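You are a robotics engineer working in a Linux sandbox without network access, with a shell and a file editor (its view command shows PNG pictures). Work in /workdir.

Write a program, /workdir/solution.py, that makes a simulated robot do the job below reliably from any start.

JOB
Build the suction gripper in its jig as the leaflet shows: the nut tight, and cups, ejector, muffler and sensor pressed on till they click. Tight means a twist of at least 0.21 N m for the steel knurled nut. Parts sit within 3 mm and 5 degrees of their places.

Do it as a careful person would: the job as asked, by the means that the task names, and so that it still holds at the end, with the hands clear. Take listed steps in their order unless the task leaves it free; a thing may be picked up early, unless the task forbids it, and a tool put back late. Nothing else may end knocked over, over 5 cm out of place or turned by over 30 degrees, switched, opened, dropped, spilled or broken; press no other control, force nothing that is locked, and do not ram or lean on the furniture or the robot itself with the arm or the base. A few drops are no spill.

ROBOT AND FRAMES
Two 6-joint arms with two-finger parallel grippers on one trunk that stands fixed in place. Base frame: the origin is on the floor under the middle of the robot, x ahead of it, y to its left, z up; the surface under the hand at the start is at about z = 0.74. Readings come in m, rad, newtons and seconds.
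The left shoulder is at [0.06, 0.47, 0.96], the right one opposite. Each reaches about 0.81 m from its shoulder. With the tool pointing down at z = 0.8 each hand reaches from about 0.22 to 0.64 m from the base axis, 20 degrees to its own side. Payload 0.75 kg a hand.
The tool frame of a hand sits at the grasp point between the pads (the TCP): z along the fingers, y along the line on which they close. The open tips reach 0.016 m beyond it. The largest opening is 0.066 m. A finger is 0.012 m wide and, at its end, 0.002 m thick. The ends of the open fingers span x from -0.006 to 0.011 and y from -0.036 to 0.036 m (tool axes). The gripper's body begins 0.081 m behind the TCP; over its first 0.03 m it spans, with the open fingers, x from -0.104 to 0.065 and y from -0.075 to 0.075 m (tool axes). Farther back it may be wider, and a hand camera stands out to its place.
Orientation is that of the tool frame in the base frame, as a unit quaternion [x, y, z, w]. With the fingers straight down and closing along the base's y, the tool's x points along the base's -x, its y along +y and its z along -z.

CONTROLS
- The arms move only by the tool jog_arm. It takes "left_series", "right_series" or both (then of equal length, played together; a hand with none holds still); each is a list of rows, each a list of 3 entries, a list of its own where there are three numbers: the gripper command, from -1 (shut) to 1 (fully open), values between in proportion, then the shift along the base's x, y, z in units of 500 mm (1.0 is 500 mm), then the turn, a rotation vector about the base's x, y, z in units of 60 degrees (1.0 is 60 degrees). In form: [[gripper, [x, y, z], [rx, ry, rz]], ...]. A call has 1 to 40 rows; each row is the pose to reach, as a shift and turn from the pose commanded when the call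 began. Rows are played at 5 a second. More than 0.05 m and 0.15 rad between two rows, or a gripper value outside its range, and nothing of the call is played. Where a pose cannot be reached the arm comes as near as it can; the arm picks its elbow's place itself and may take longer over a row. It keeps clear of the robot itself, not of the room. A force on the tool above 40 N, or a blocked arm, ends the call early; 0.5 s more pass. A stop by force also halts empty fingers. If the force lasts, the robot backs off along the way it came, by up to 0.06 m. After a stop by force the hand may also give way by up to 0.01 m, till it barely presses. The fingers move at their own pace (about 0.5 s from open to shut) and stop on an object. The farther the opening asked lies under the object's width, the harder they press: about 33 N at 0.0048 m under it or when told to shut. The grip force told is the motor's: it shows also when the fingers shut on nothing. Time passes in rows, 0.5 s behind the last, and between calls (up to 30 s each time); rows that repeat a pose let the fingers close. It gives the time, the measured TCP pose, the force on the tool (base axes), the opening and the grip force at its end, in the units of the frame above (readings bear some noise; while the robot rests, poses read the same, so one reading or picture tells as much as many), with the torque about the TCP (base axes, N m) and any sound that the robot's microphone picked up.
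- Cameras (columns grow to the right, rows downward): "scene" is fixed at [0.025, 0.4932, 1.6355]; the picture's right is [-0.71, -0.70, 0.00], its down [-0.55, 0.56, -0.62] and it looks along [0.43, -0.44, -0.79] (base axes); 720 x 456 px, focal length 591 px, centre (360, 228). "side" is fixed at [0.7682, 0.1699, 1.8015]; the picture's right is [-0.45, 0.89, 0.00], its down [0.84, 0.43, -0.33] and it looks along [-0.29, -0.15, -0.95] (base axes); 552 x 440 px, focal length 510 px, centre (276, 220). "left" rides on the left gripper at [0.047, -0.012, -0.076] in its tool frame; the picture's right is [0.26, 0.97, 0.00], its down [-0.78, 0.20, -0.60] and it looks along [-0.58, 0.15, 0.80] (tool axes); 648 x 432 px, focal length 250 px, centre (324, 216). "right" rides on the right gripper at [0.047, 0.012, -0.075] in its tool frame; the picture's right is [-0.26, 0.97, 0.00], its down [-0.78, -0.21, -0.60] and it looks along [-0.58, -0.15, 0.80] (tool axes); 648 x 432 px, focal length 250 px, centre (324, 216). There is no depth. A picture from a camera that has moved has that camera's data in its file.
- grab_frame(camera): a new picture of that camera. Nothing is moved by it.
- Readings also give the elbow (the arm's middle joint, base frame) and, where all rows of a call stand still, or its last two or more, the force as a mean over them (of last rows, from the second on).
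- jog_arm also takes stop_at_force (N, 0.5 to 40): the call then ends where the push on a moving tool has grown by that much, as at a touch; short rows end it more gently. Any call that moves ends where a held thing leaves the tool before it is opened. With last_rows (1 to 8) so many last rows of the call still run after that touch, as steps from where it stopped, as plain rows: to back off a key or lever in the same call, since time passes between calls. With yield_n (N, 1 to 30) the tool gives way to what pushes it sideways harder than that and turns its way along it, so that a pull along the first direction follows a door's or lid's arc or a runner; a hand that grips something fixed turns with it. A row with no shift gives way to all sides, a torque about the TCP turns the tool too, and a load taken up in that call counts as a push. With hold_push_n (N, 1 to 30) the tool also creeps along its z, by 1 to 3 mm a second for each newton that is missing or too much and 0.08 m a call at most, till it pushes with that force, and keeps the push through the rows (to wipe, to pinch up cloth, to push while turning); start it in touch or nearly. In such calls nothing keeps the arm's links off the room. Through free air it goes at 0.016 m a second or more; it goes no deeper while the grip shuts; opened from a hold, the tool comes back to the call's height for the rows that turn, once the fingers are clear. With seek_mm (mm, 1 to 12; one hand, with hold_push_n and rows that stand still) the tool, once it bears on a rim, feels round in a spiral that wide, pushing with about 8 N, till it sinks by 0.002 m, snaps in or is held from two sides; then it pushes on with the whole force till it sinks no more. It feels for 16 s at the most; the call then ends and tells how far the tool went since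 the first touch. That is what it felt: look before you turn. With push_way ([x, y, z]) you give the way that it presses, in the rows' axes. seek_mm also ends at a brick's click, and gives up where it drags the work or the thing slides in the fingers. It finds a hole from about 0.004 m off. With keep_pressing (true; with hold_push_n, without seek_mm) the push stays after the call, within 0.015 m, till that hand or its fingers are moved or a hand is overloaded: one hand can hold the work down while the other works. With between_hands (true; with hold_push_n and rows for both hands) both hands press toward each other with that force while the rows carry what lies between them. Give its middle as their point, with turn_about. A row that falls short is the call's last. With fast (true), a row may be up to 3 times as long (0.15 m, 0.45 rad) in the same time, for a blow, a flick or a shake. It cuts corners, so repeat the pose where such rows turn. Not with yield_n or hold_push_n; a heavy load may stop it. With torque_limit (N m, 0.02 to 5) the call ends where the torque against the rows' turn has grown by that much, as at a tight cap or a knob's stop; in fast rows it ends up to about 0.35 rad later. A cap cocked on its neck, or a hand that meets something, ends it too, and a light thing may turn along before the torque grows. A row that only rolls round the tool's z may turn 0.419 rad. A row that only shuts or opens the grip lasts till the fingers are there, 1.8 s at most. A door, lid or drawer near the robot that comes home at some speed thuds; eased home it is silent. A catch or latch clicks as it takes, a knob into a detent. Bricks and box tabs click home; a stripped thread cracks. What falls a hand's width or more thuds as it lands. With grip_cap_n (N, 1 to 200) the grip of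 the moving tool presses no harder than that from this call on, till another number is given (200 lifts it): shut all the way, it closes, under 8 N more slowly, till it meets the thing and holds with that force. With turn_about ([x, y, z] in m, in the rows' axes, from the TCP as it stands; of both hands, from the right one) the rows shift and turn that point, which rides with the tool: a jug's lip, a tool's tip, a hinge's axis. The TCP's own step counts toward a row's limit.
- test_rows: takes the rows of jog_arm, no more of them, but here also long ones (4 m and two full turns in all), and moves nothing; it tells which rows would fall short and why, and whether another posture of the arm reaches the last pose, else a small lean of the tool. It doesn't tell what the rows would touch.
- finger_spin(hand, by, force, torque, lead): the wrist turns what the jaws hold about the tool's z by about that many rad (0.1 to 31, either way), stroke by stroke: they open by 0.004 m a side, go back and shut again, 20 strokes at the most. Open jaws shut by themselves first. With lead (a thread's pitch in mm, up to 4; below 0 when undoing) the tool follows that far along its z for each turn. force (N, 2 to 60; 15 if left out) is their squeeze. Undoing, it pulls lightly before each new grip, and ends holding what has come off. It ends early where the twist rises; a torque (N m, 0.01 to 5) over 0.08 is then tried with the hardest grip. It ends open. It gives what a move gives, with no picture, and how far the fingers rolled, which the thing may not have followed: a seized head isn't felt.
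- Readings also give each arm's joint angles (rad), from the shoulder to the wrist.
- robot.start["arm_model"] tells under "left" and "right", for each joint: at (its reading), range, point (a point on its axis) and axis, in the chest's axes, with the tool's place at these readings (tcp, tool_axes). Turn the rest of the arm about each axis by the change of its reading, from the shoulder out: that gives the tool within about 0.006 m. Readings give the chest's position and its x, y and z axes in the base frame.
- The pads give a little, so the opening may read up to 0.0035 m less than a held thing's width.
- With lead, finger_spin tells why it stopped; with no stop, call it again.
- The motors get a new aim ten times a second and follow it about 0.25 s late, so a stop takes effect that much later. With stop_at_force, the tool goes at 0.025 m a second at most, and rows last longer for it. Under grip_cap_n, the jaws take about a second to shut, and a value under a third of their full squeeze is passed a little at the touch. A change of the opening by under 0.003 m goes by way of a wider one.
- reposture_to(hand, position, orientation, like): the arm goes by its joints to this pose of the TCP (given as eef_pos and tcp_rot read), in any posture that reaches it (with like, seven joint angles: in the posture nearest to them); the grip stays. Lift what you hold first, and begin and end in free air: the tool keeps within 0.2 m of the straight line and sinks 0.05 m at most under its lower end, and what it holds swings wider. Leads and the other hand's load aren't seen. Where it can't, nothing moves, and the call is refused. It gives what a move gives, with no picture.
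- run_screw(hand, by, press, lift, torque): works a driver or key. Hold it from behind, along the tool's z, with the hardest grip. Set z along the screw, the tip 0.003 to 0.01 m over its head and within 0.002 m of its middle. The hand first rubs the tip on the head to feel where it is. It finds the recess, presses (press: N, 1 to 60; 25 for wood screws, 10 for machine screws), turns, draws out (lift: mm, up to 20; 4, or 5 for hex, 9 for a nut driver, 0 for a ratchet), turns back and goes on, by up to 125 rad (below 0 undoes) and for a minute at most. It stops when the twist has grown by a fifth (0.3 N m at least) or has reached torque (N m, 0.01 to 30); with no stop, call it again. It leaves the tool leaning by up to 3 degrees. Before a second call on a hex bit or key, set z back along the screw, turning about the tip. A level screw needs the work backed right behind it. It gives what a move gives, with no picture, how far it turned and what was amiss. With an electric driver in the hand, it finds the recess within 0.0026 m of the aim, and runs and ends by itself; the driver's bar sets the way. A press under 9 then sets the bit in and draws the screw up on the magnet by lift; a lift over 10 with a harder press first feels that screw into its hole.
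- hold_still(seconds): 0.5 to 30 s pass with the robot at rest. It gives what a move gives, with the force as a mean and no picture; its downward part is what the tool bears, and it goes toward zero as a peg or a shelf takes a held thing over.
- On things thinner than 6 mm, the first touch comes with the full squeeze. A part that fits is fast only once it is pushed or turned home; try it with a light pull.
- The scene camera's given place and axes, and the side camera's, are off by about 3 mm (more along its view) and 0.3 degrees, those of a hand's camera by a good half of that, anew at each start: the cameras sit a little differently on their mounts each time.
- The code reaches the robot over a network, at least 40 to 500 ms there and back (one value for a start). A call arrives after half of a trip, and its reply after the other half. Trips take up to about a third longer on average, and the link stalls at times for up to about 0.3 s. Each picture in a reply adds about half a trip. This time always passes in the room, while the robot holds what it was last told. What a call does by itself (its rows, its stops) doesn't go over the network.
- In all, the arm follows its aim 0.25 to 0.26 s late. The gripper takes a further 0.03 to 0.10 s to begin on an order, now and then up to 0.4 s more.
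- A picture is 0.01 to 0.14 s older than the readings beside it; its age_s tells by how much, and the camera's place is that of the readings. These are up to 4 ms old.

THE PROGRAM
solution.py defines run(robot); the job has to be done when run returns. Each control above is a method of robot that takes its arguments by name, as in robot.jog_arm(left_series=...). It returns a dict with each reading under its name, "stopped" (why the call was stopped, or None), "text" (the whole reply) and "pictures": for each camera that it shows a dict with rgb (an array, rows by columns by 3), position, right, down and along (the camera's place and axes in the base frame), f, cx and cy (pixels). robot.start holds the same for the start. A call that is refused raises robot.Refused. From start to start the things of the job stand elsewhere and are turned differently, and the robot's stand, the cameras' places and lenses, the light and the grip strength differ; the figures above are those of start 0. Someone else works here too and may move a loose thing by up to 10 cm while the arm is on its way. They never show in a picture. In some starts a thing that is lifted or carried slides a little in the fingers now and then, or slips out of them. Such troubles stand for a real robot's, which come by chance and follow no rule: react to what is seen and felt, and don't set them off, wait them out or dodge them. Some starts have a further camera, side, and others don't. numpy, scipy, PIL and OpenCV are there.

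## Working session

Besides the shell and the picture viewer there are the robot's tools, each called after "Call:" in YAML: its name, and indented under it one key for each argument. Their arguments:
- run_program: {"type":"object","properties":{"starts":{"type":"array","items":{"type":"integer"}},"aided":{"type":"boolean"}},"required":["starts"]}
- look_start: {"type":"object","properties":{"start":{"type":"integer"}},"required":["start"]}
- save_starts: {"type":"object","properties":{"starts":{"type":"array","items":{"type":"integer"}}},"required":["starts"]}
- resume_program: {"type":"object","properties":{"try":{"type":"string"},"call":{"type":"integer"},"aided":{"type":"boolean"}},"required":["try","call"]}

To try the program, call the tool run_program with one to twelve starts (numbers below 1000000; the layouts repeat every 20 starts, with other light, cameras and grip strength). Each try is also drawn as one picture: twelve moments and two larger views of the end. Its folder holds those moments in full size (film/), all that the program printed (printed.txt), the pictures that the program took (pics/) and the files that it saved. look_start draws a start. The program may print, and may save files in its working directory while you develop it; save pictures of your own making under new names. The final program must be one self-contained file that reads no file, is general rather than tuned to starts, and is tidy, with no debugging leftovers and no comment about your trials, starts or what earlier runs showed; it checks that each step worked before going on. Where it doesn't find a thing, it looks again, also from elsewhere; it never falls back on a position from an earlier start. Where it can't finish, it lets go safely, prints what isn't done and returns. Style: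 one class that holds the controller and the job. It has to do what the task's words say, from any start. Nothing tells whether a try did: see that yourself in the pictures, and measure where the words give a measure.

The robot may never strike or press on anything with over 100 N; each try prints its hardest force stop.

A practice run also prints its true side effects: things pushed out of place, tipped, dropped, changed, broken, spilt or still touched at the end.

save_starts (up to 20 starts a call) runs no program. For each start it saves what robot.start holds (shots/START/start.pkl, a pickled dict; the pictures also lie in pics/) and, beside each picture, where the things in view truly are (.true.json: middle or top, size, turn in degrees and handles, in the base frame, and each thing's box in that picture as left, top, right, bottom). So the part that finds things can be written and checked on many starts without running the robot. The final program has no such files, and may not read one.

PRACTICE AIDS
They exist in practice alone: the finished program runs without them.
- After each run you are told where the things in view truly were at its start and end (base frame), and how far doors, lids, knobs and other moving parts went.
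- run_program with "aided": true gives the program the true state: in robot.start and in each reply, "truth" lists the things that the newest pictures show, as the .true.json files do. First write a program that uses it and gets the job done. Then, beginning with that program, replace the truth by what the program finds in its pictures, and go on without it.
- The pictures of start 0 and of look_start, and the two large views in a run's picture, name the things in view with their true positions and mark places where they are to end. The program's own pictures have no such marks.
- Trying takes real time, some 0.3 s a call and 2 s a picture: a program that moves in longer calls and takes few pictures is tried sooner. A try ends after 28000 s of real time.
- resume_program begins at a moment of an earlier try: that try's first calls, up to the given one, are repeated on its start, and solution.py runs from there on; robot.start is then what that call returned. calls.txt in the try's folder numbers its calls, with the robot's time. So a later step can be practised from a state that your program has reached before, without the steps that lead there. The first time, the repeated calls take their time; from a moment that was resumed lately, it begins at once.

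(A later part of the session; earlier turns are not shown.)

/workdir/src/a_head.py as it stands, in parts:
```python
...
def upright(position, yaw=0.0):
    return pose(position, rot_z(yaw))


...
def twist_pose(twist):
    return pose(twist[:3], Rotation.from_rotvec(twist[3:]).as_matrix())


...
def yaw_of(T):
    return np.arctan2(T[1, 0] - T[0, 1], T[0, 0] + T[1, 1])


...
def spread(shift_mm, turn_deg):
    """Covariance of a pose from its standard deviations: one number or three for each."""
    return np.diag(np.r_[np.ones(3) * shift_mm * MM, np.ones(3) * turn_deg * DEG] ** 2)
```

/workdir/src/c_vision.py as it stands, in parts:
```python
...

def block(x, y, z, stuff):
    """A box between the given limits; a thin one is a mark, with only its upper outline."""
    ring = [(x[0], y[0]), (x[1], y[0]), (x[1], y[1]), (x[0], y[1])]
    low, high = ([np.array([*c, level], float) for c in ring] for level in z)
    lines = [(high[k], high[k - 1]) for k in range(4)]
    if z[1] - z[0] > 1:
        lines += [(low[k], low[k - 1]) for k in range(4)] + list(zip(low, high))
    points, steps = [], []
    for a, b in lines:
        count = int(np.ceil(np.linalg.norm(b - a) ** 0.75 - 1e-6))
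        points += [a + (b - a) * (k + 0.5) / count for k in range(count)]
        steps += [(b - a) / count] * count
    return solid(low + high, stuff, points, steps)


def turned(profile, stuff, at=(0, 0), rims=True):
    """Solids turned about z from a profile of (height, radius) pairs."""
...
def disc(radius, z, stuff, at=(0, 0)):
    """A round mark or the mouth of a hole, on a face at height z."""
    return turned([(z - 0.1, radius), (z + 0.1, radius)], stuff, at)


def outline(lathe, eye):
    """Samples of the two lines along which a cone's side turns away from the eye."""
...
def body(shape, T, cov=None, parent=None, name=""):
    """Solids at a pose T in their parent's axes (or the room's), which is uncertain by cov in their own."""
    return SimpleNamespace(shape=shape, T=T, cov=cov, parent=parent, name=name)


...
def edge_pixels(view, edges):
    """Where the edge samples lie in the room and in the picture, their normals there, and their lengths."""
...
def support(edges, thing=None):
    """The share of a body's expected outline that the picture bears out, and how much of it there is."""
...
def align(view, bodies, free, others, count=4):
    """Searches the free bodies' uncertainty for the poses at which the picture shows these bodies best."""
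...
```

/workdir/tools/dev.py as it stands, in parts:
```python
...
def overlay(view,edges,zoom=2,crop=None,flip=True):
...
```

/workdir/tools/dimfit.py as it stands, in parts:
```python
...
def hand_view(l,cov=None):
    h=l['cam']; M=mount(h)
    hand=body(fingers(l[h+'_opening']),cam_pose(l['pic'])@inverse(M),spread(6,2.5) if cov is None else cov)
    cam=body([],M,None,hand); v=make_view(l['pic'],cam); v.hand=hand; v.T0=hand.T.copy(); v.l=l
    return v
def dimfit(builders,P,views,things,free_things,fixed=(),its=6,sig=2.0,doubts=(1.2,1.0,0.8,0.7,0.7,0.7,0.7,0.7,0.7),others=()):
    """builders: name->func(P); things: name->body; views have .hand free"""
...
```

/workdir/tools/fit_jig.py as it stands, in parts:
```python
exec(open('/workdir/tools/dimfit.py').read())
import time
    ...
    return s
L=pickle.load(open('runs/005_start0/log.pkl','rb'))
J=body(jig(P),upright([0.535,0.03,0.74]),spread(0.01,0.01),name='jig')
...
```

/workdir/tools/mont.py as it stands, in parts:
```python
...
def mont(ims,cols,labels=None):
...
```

View /workdir/v/a.png

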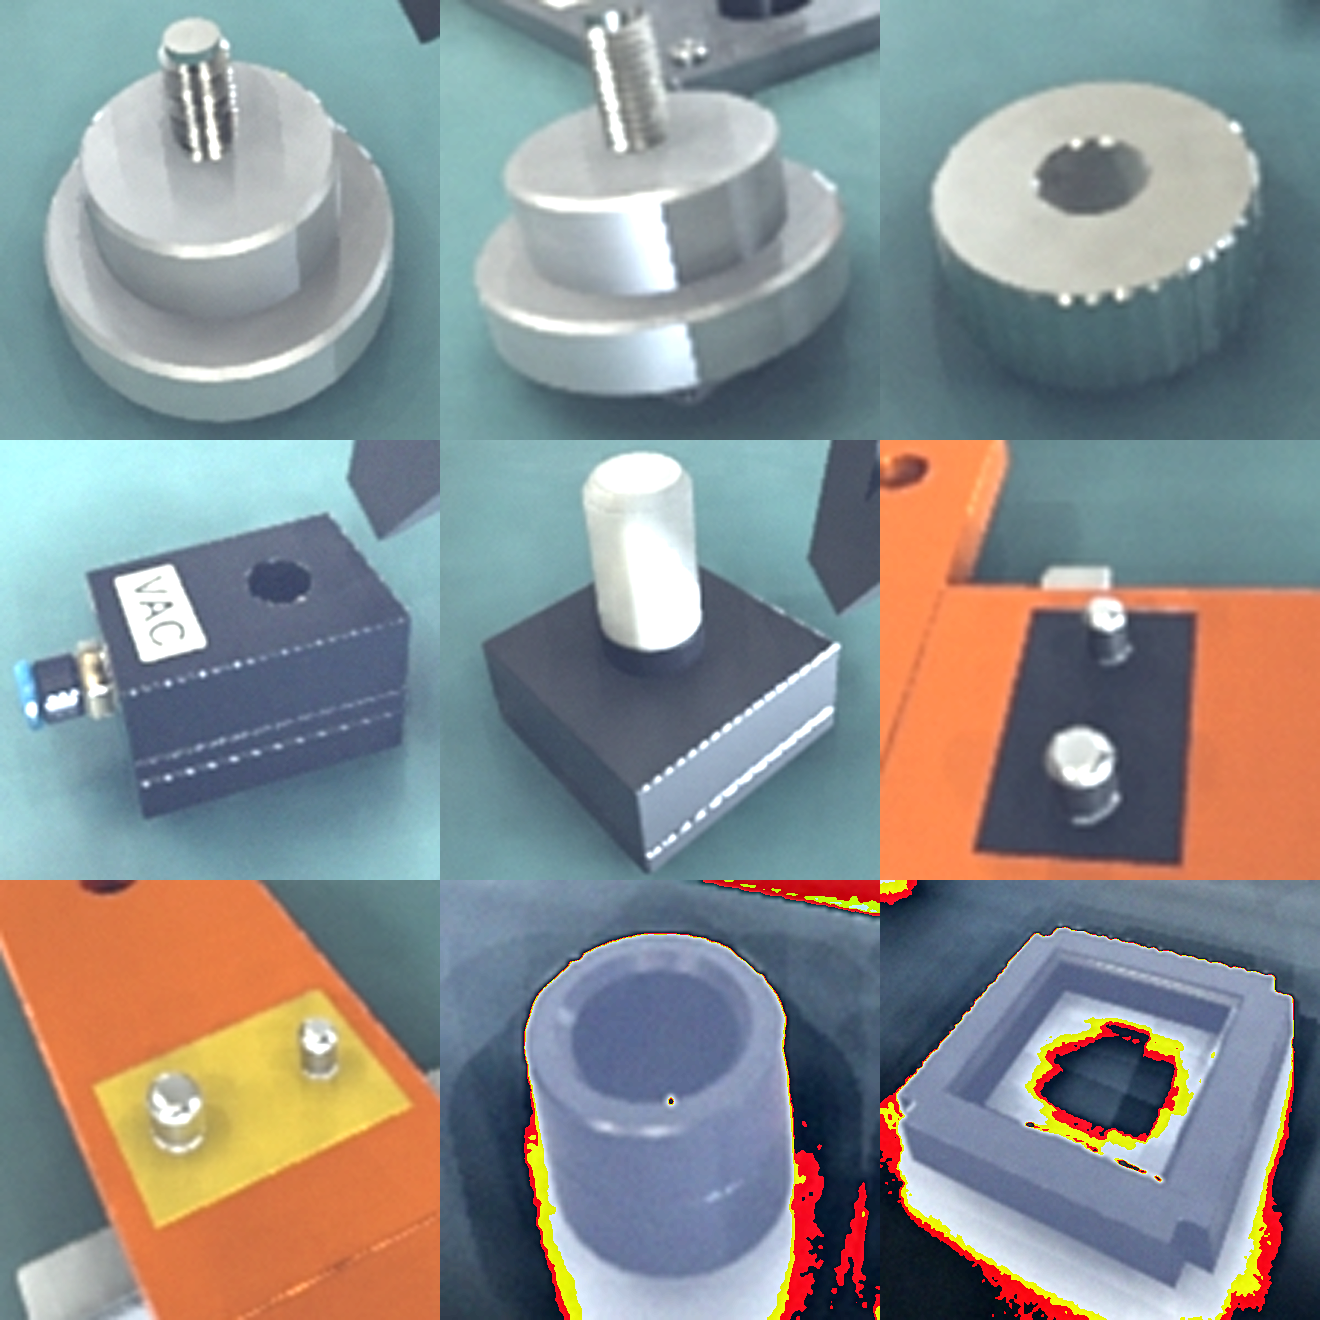

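```bash
cd /workdir; python3 - <<'E'
s=open('src/c_vision.py').read()
s=s.replace('''def block(x, y, z, stuff):
    """A box between the given limits; a thin one is a mark, with only its upper outline."""''','''def block(x, y, z, stuff, foot=True):
    """A box between the given limits. A thin one is a mark; it and one without a foot show only their top."""''')
s=s.replace("    if z[1] - z[0] > 1:\n        lines +=","    if foot and z[1] - z[0] > 1:\n        lines +=")
open('src/c_vision.py','w').write(s)
E
cat > tools/fit_all.py <<'E'
exec(open('/workdir/tools/dimfit.py').read())
L=pickle.load(open('runs/005_start0/log.pkl','rb'))
def mark(x,y,z,st): return block(x,y,(z-.1,z+.1),st)
def jig(P):
    g=SimpleNamespace(**P);t=8
    s=[block((-g.hx,g.hx),(-g.hy,g.hy),(t-.5,t),'plate'),block((-g.hx+.3,g.hx-.3),(-g.hy+.3,g.hy-.3),(0,t-.5),'hole',False),mark((g.lx0,g.lx1),(-g.ly,g.ly),t,'white')]
    for x,y in((g.sl,90),(-g.sl,90),(g.sr,-90),(-g.sr,-90)): s+=turned([(t,g.R),(t+g.sh,g.R)],'black',(x,y))
    for k in(1,-1):
        b=(-g.pl,g.pl)
        for a,z in((sorted((k*g.pi,k*g.po)),(t,t+g.ph-1.5)),(sorted((k*(g.pi+1.5),k*g.po)),(t+g.ph-1.5,t+g.ph))):
            s+=[block(a,b,z,'black'),block(b,a,z,'black')]
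        for m in(1,-1): s+=turned([(t,g.br),(t+g.bh,g.br)],'steel',(k*g.bx,m*g.by))
    return s
def frame(P):
    g=SimpleNamespace(**P);t=g.ft
    s=[block((-g.fw,g.fw),(-g.fy0,g.fy1),(0,t),'orange'),block((-g.fl,g.fl),(g.fy1,g.fe1),(0,t),'orange'),block((-g.fr,g.fr),(-g.fe0,-g.fy0),(0,t),'orange')]
    for at in((48,90),(-48,90),(31,-90),(-31,-90)): s+=disc(g.fh,t,'hole',at)
    s+=disc(g.fc,t,'hole')
    s+=[mark((-g.ex,g.ex),(g.ey-g.ew,g.ey+g.ew),t,'black'),mark((-g.sx,g.sx),(g.sy-g.sw,g.sy+g.sw),t,'yellow')]
    for y,p,q in((g.ey,g.p1,g.p2),(g.sy,g.p3,g.p4)):
        s+=turned([(t,g.pr1),(t+5.8,g.pr1),(t+7,g.pr1-1.2)],'steel',(p,y))+turned([(t,g.pr2),(t+5.8,g.pr2),(t+7,g.pr2-1.2)],'steel',(q,y))
    return s
def flange(P):
    g=SimpleNamespace(**P)
    return turned([(g.z0,28),(g.z1,28),(g.z1,g.hr),(g.z2,g.hr)],'alloy')+turned([(g.z2,g.st),(52.5,g.st),(54,g.st-1.5)],'steel')
def nut(P):
    g=SimpleNamespace(**P); return turned([(0,g.nr),(g.nh,g.nr)],'steel')+disc(g.ni,g.nh,'hole')
def ejector(P):
    g=SimpleNamespace(**P); return [block((-g.el,g.el),(-12,12),(0,g.eh),'black'),mark((g.l0,g.l1),(-g.lw,g.lw),g.eh,'white'),block((-g.el-14,-g.el),(-5,5),(g.fz-5,g.fz+5),'finger',False)]+disc(g.er,g.eh,'hole',(g.ep,0))
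def sensor(P):
    g=SimpleNamespace(**P); return [block((-g.sl_,g.sl_),(-g.sw_,g.sw_),(0,g.sh_),'yellow'),mark((g.d0,g.d1),(-g.dw,g.dw),g.sh_,'black')]+disc(g.kr,g.sh_+.3,'hole',(g.kx,g.ky))+disc(g.kr,g.sh_+.3,'hole',(g.kx,-g.ky))
def muffler(P):
    g=SimpleNamespace(**P); return [block((-g.mb,g.mb),(-g.mb,g.mb),(0,g.mh),'black')]+turned([(g.mh,g.mr),(g.m0,g.mr)],'black')+turned([(g.m0,g.mr),(g.m1-1.5,g.mr),(g.m1,g.mr-1.5)],'white')
def tray(P):
    g=SimpleNamespace(**P)
    s=[block((g.tx0,g.tx1),(-g.ty,g.ty),(7.5,8),'tray'),block((g.tx0+.3,g.tx1-.3),(-g.ty+.3,g.ty-.3),(0,7.5),'hole',False)]
    for y in(-82.5,-27.5,27.5,82.5):
        s+=turned([(8,g.tr),(8+g.th,g.tr)],'hole',(60,y))+turned([(8,8),(8+g.bz,8),(8+g.bz,g.sr_),(8+g.tz,g.sr_),(70,g.tip)],'steel',(60,y))
        s+=turned([(8,g.vr),(28,g.vr)],'red',(0,y))+disc(g.vi,28,'hole',(0,y))
        s+=turned([(8,g.c0),(8+g.cz0,g.c0),(8+g.cz1,g.c1),(8+g.cz2,g.c2),(8+g.cz3,g.c3),(8+g.cz4,g.c4),(39,g.c5),(40,g.c5)],'blue',(-60,y))
    return s
B=dict(jig=jig,frame=frame,flange=flange,nut=nut,ejector=ejector,sensor=sensor,muffler=muffler,tray=tray)
PP=dict(jig=dict(hx=75.8,hy=122,sl=48,sr=31,R=12.7,sh=21.2,po=23.2,pi=16,pl=20,ph=7.6,lx0=-68,lx1=-56,ly=35.2,bx=66.7,by=113,br=4.1,bh=2.8),
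 frame=dict(ft=8,fw=22,fy0=76,fy1=76,fe0=104,fe1=104,fl=61,fr=44,fh=5,fc=6,ex=18,ew=11,ey=52,sx=17,sw=12,sy=-52,p1=-10,p2=10,p3=-10,p4=10,pr1=3.5,pr2=2.5),
 flange=dict(z0=8,z1=19,z2=35,hr=20,st=5),nut=dict(nr=16,nh=15,ni=5.5),
 ejector=dict(el=18,eh=25,l0=-15,l1=-5,lw=9,fz=13,er=4,ep=8),sensor=dict(sl_=17,sw_=13,sh_=22,d0=0,d1=14,dw=9,kr=2.3,kx=-9,ky=5.5),
 muffler=dict(mb=18,mh=16,mr=7,m0=20,m1=44),
 tray=dict(tx0=-90,tx1=90,ty=115,tr=12,th=5,bz=20,sr_=4,tz=59,tip=2.5,vr=9,vi=4.6,c0=8,cz0=13,cz1=16,c1=13,cz2=19,c2=11,cz3=23,c3=14,cz4=26,c4=11,c5=15.5))
flat=lambda xy,yaw: spread([xy,xy,.01],[.01,.01,yaw])
POS=dict(jig=([.535,.03,.74],0),frame=([.606,-.197,.754],-3),flange=([.415,-.173,.74],21),nut=([.403,-.247,.74],0),ejector=([.4705,-.2977,.74],-22),sensor=([.467,-.403,.74],-8),muffler=([.654,-.378,.74],40),tray=([.535,.356,.74],0))
VI=dict(jig=list(range(27,40))+[4],frame=[2,6,22,23,24,25,26,28,30,32],flange=[2,3,4,5,8],nut=[2,6,7,8,9],ejector=[9,10,11,12,13,16],sensor=[9,14,15,16,17],muffler=[14,18,19,20,21],tray=list(range(40,50)))
out=[]
for n in sys.argv[1:]:
    P=PP[n]; T=body(B[n](P),upright(POS[n][0],POS[n][1]*DEG),flat(.01,.01),name=n)
    V=[hand_view(L[i],spread(4,0.8)) for i in VI[n]]
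    for v in V:
        v.hand.T=v.T0=v.T0@twist_pose(np.array([1.5,5.5,0,.8,-.6,1.4] if v.l['cam']=='right' else [0,1,0,.9,-1,-1.9])*([MM]*3+[DEG]*3))
    fr=[]
    if n in('sensor','muffler','ejector'):
        T.cov=flat(5,12); align(V[1],[T],[T],[V[1].hand]); T.cov=flat(3,4); fr=[T]
    for k in range(2):
        for v in V: v.hand.T=v.T0; align(v,[T],[v.hand],[v.hand])
        dimfit(B,P,V,{n:T},fr,its=6,doubts=(2.5,2,1.5,1,.7,.7) if k==0 else (1,.8,.7,.7,.7,.7),fixed=('fz',))
    print(n,[round(support(v.e)[0],2) for v in V],T.T[:3,3],yaw_of(T.T)/DEG)
    for v in (V[1:4] if n not in('tray','frame') else [V[i] for i in(2,4,9)]):
        if n in('tray','frame','jig'): out.append(overlay(v,v.e,1.8,((324,140),290,220)))
        else: out.append(overlay(v,v.e,3,(edge_pixels(v,v.e)[1].mean(0),174,132 if n!='flange' else 150))[:400])
cv2.imwrite('v/a.png',mont(out,3))
E
time python3 tools/fit_all.py frame tray flange muffler
```

```text
ft=7.62(0.08) fw=21.97(0.04) fy0=76.07(0.10) fy1=76.12(0.08) fe0=103.94(0.09) fe1=103.97(0.10) fl=60.88(0.10) fr=43.94(0.10) fh=4.51(0.04) fc=5.40(0.07) ex=17.74(0.07) ew=10.81(0.05) ey=52.21(0.08) sx=18.13(0.07) sw=11.17(0.05) sy=-51.96(0.07) p1=-9.86(0.08) p2=11.15(0.12) p3=-9.90(0.07) p4=11.14(0.10) pr1=3.62(0.03) pr2=2.58(0.05)
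ft=7.62(0.07) fw=21.97(0.04) fy0=76.08(0.10) fy1=76.13(0.08) fe0=103.94(0.09) fe1=104.02(0.10) fl=60.85(0.10) fr=43.94(0.10) fh=4.51(0.04) fc=5.40(0.07) ex=17.74(0.07) ew=10.81(0.05) ey=52.22(0.08) sx=18.13(0.07) sw=11.17(0.05) sy=-51.96(0.07) p1=-9.85(0.08) p2=11.13(0.12) p3=-9.90(0.07) p4=11.15(0.10) pr1=3.62(0.03) pr2=2.58(0.05)
frame [0.83, 0.8, 0.88, 0.87, 0.86, 0.88, 0.84, 0.87, 0.68, 0.89] [ 0.606 -0.197  0.754] -3.0
tx0=-90.43(0.06) tx1=89.27(0.10) ty=114.29(0.05) tr=11.73(0.03) th=6.10(0.09) bz=21.12(0.08) sr_=3.89(0.02) tz=58.72(0.18) tip=2.42(0.06) vr=8.90(0.02) vi=4.29(0.04) c0=8.39(0.04) cz0=13.00(2.00) cz1=15.89(0.09) c1=14.05(0.04) cz2=18.03(0.56) c2=10.05(0.68) cz3=23.87(0.11) c3=15.05(0.04) cz4=26.35(0.75) c4=9.33(1.35) c5=15.96(0.02)
tx0=-90.51(0.06) tx1=89.26(0.10) ty=114.28(0.05) tr=11.76(0.03) th=6.11(0.09) bz=21.11(0.08) sr_=3.90(0.02) tz=58.75(0.18) tip=2.43(0.06) vr=8.90(0.02) vi=4.29(0.04) c0=8.38(0.04) cz0=13.00(2.00) cz1=15.90(0.09) c1=14.05(0.04) cz2=17.63(0.53) c2=9.68(0.64) cz3=23.87(0.11) c3=15.05(0.04) cz4=26.39(0.67) c4=9.71(1.15) c5=15.96(0.02)
tray [0.62, 0.67, 0.63, 0.75, 0.75, 0.72, 0.79, 0.76, 0.75, 0.64] [0.535 0.356 0.74 ] 0.0
z0=8.22(0.28) z1=18.03(0.21) z2=32.80(0.19) hr=19.58(0.07) st=4.39(0.05)
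z0=7.72(0.29) z1=17.65(0.22) z2=31.95(0.19) hr=19.81(0.07) st=4.16(0.05)
flange [0.74, 0.73, 0.79, 0.79, 0.7] [ 0.415 -0.173  0.74 ] 21.0
mb=19.76(0.24) mh=14.71(0.35) mr=7.70(0.10) m0=19.89(0.33) m1=45.20(0.53)
mb=19.98(0.24) mh=13.86(0.33) mr=7.79(0.10) m0=19.18(0.30) m1=44.65(0.51)
muffler [0.79, 0.82, 0.79, 0.85, 0.86] [ 0.663 -0.385  0.74 ] 33.32884624791401
real	0m36.292s
user	0m46.585s
sys	0m0.824s
```

View /workdir/v/a.png

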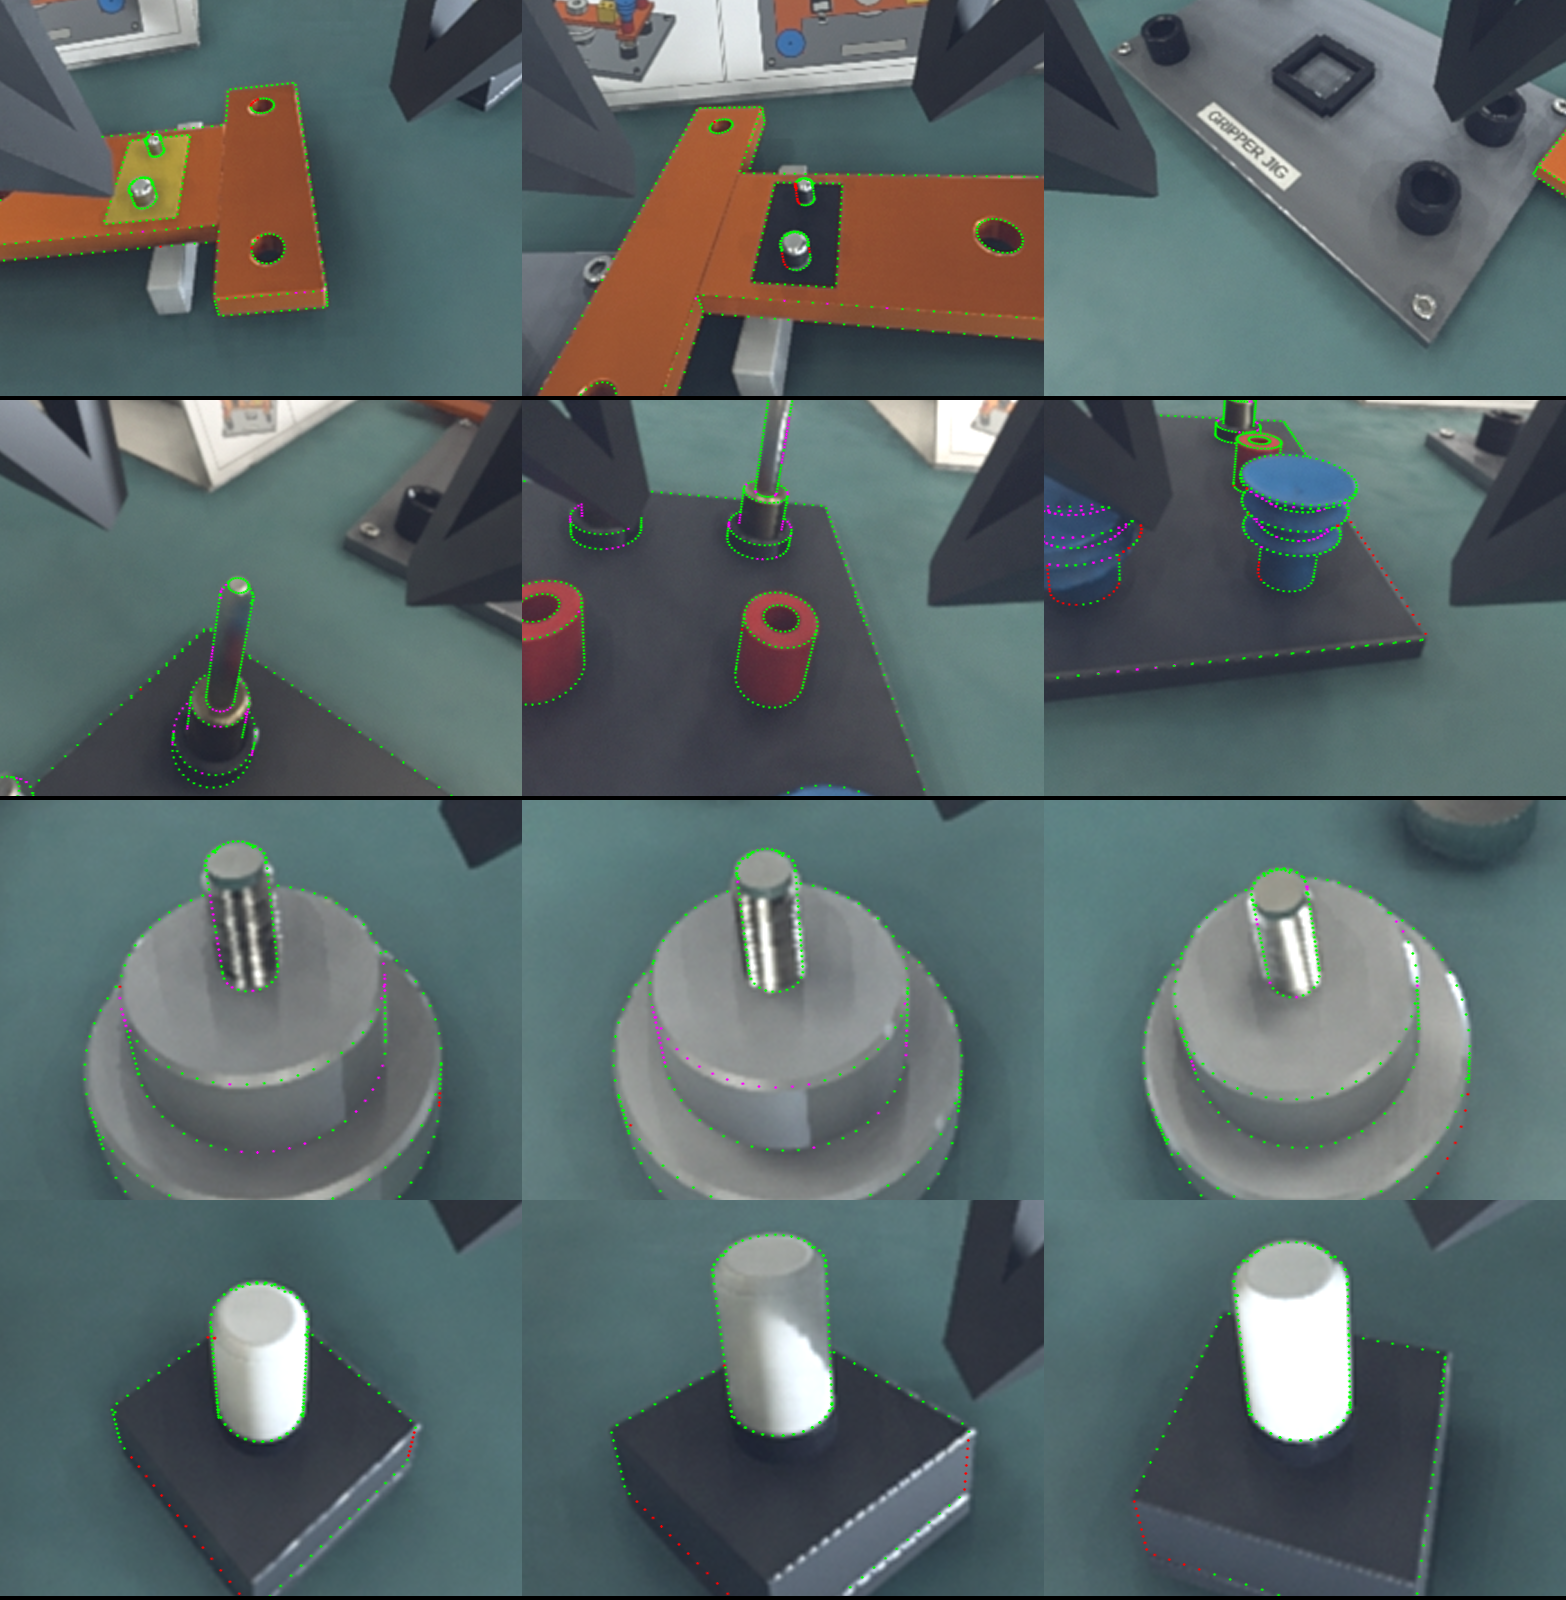

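```bash
cd /workdir && ls -la . src tools runs
```

```text
.:
total 52
drwxr-xr-x  9 agent agent 4096 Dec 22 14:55 .
drwxr-xr-x 22 root  root  4096 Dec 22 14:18 ..
-rw-r--r--  1 agent agent  883 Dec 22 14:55 exp1.py
drwxr-xr-x  2 agent agent 4096 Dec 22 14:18 pics
drwxr-xr-x  9 agent agent 4096 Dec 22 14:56 runs
drwxr-xr-x 22 agent agent 4096 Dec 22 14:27 shots
-rw-r--r--  1 agent agent 4881 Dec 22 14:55 solution.py
drwxr-xr-x  2 agent agent 4096 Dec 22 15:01 src
drwxr-xr-x  3 agent agent 4096 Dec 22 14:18 start0
drwxr-xr-x  2 agent agent 4096 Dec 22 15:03 tools
drwxr-xr-x  2 agent agent 4096 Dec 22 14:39 v

runs:
total 36
drwxr-xr-x 9 agent agent 4096 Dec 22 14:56 .
drwxr-xr-x 9 agent agent 4096 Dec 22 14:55 ..
drwxr-xr-x 3 agent agent 4096 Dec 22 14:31 002_start5
drwxr-xr-x 4 agent agent 4096 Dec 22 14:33 003_start0
drwxr-xr-x 4 agent agent 4096 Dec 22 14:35 004_start0
drwxr-xr-x 4 agent agent 4096 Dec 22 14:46 005_start0
drwxr-xr-x 4 agent agent 4096 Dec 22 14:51 006_start0
drwxr-xr-x 4 agent agent 4096 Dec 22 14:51 006_start1
drwxr-xr-x 4 agent agent 4096 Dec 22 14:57 007_start12

src:
total 36
drwxr-xr-x 2 agent agent  4096 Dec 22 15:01 .
drwxr-xr-x 9 agent agent  4096 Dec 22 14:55 ..
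-rw-r--r-- 1 agent agent  2195 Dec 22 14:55 a_head.py
-rw-r--r-- 1 agent agent 17555 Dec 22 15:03 c_vision.py
-rw-r--r-- 1 agent agent   649 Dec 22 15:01 d_shapes.py

tools:
total 52
drwxr-xr-x 2 agent agent 4096 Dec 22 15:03 .
drwxr-xr-x 9 agent agent 4096 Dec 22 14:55 ..
-rw-r--r-- 1 agent agent 2761 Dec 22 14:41 base.py
-rw-r--r-- 1 agent agent 1237 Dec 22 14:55 dev.py
-rw-r--r-- 1 agent agent 3918 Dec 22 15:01 dimfit.py
-rw-r--r-- 1 agent agent 2537 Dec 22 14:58 fing.py
-rw-r--r-- 1 agent agent 5290 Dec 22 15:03 fit_all.py
-rw-r--r-- 1 agent agent 1345 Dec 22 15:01 fit_jig.py
-rw-r--r-- 1 agent agent  652 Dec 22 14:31 geo.py
-rw-r--r-- 1 agent agent 1237 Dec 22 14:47 kin.py
-rw-r--r-- 1 agent agent  450 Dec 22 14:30 mont.py
-rw-r--r-- 1 agent agent 1061 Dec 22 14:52 plot.py
```

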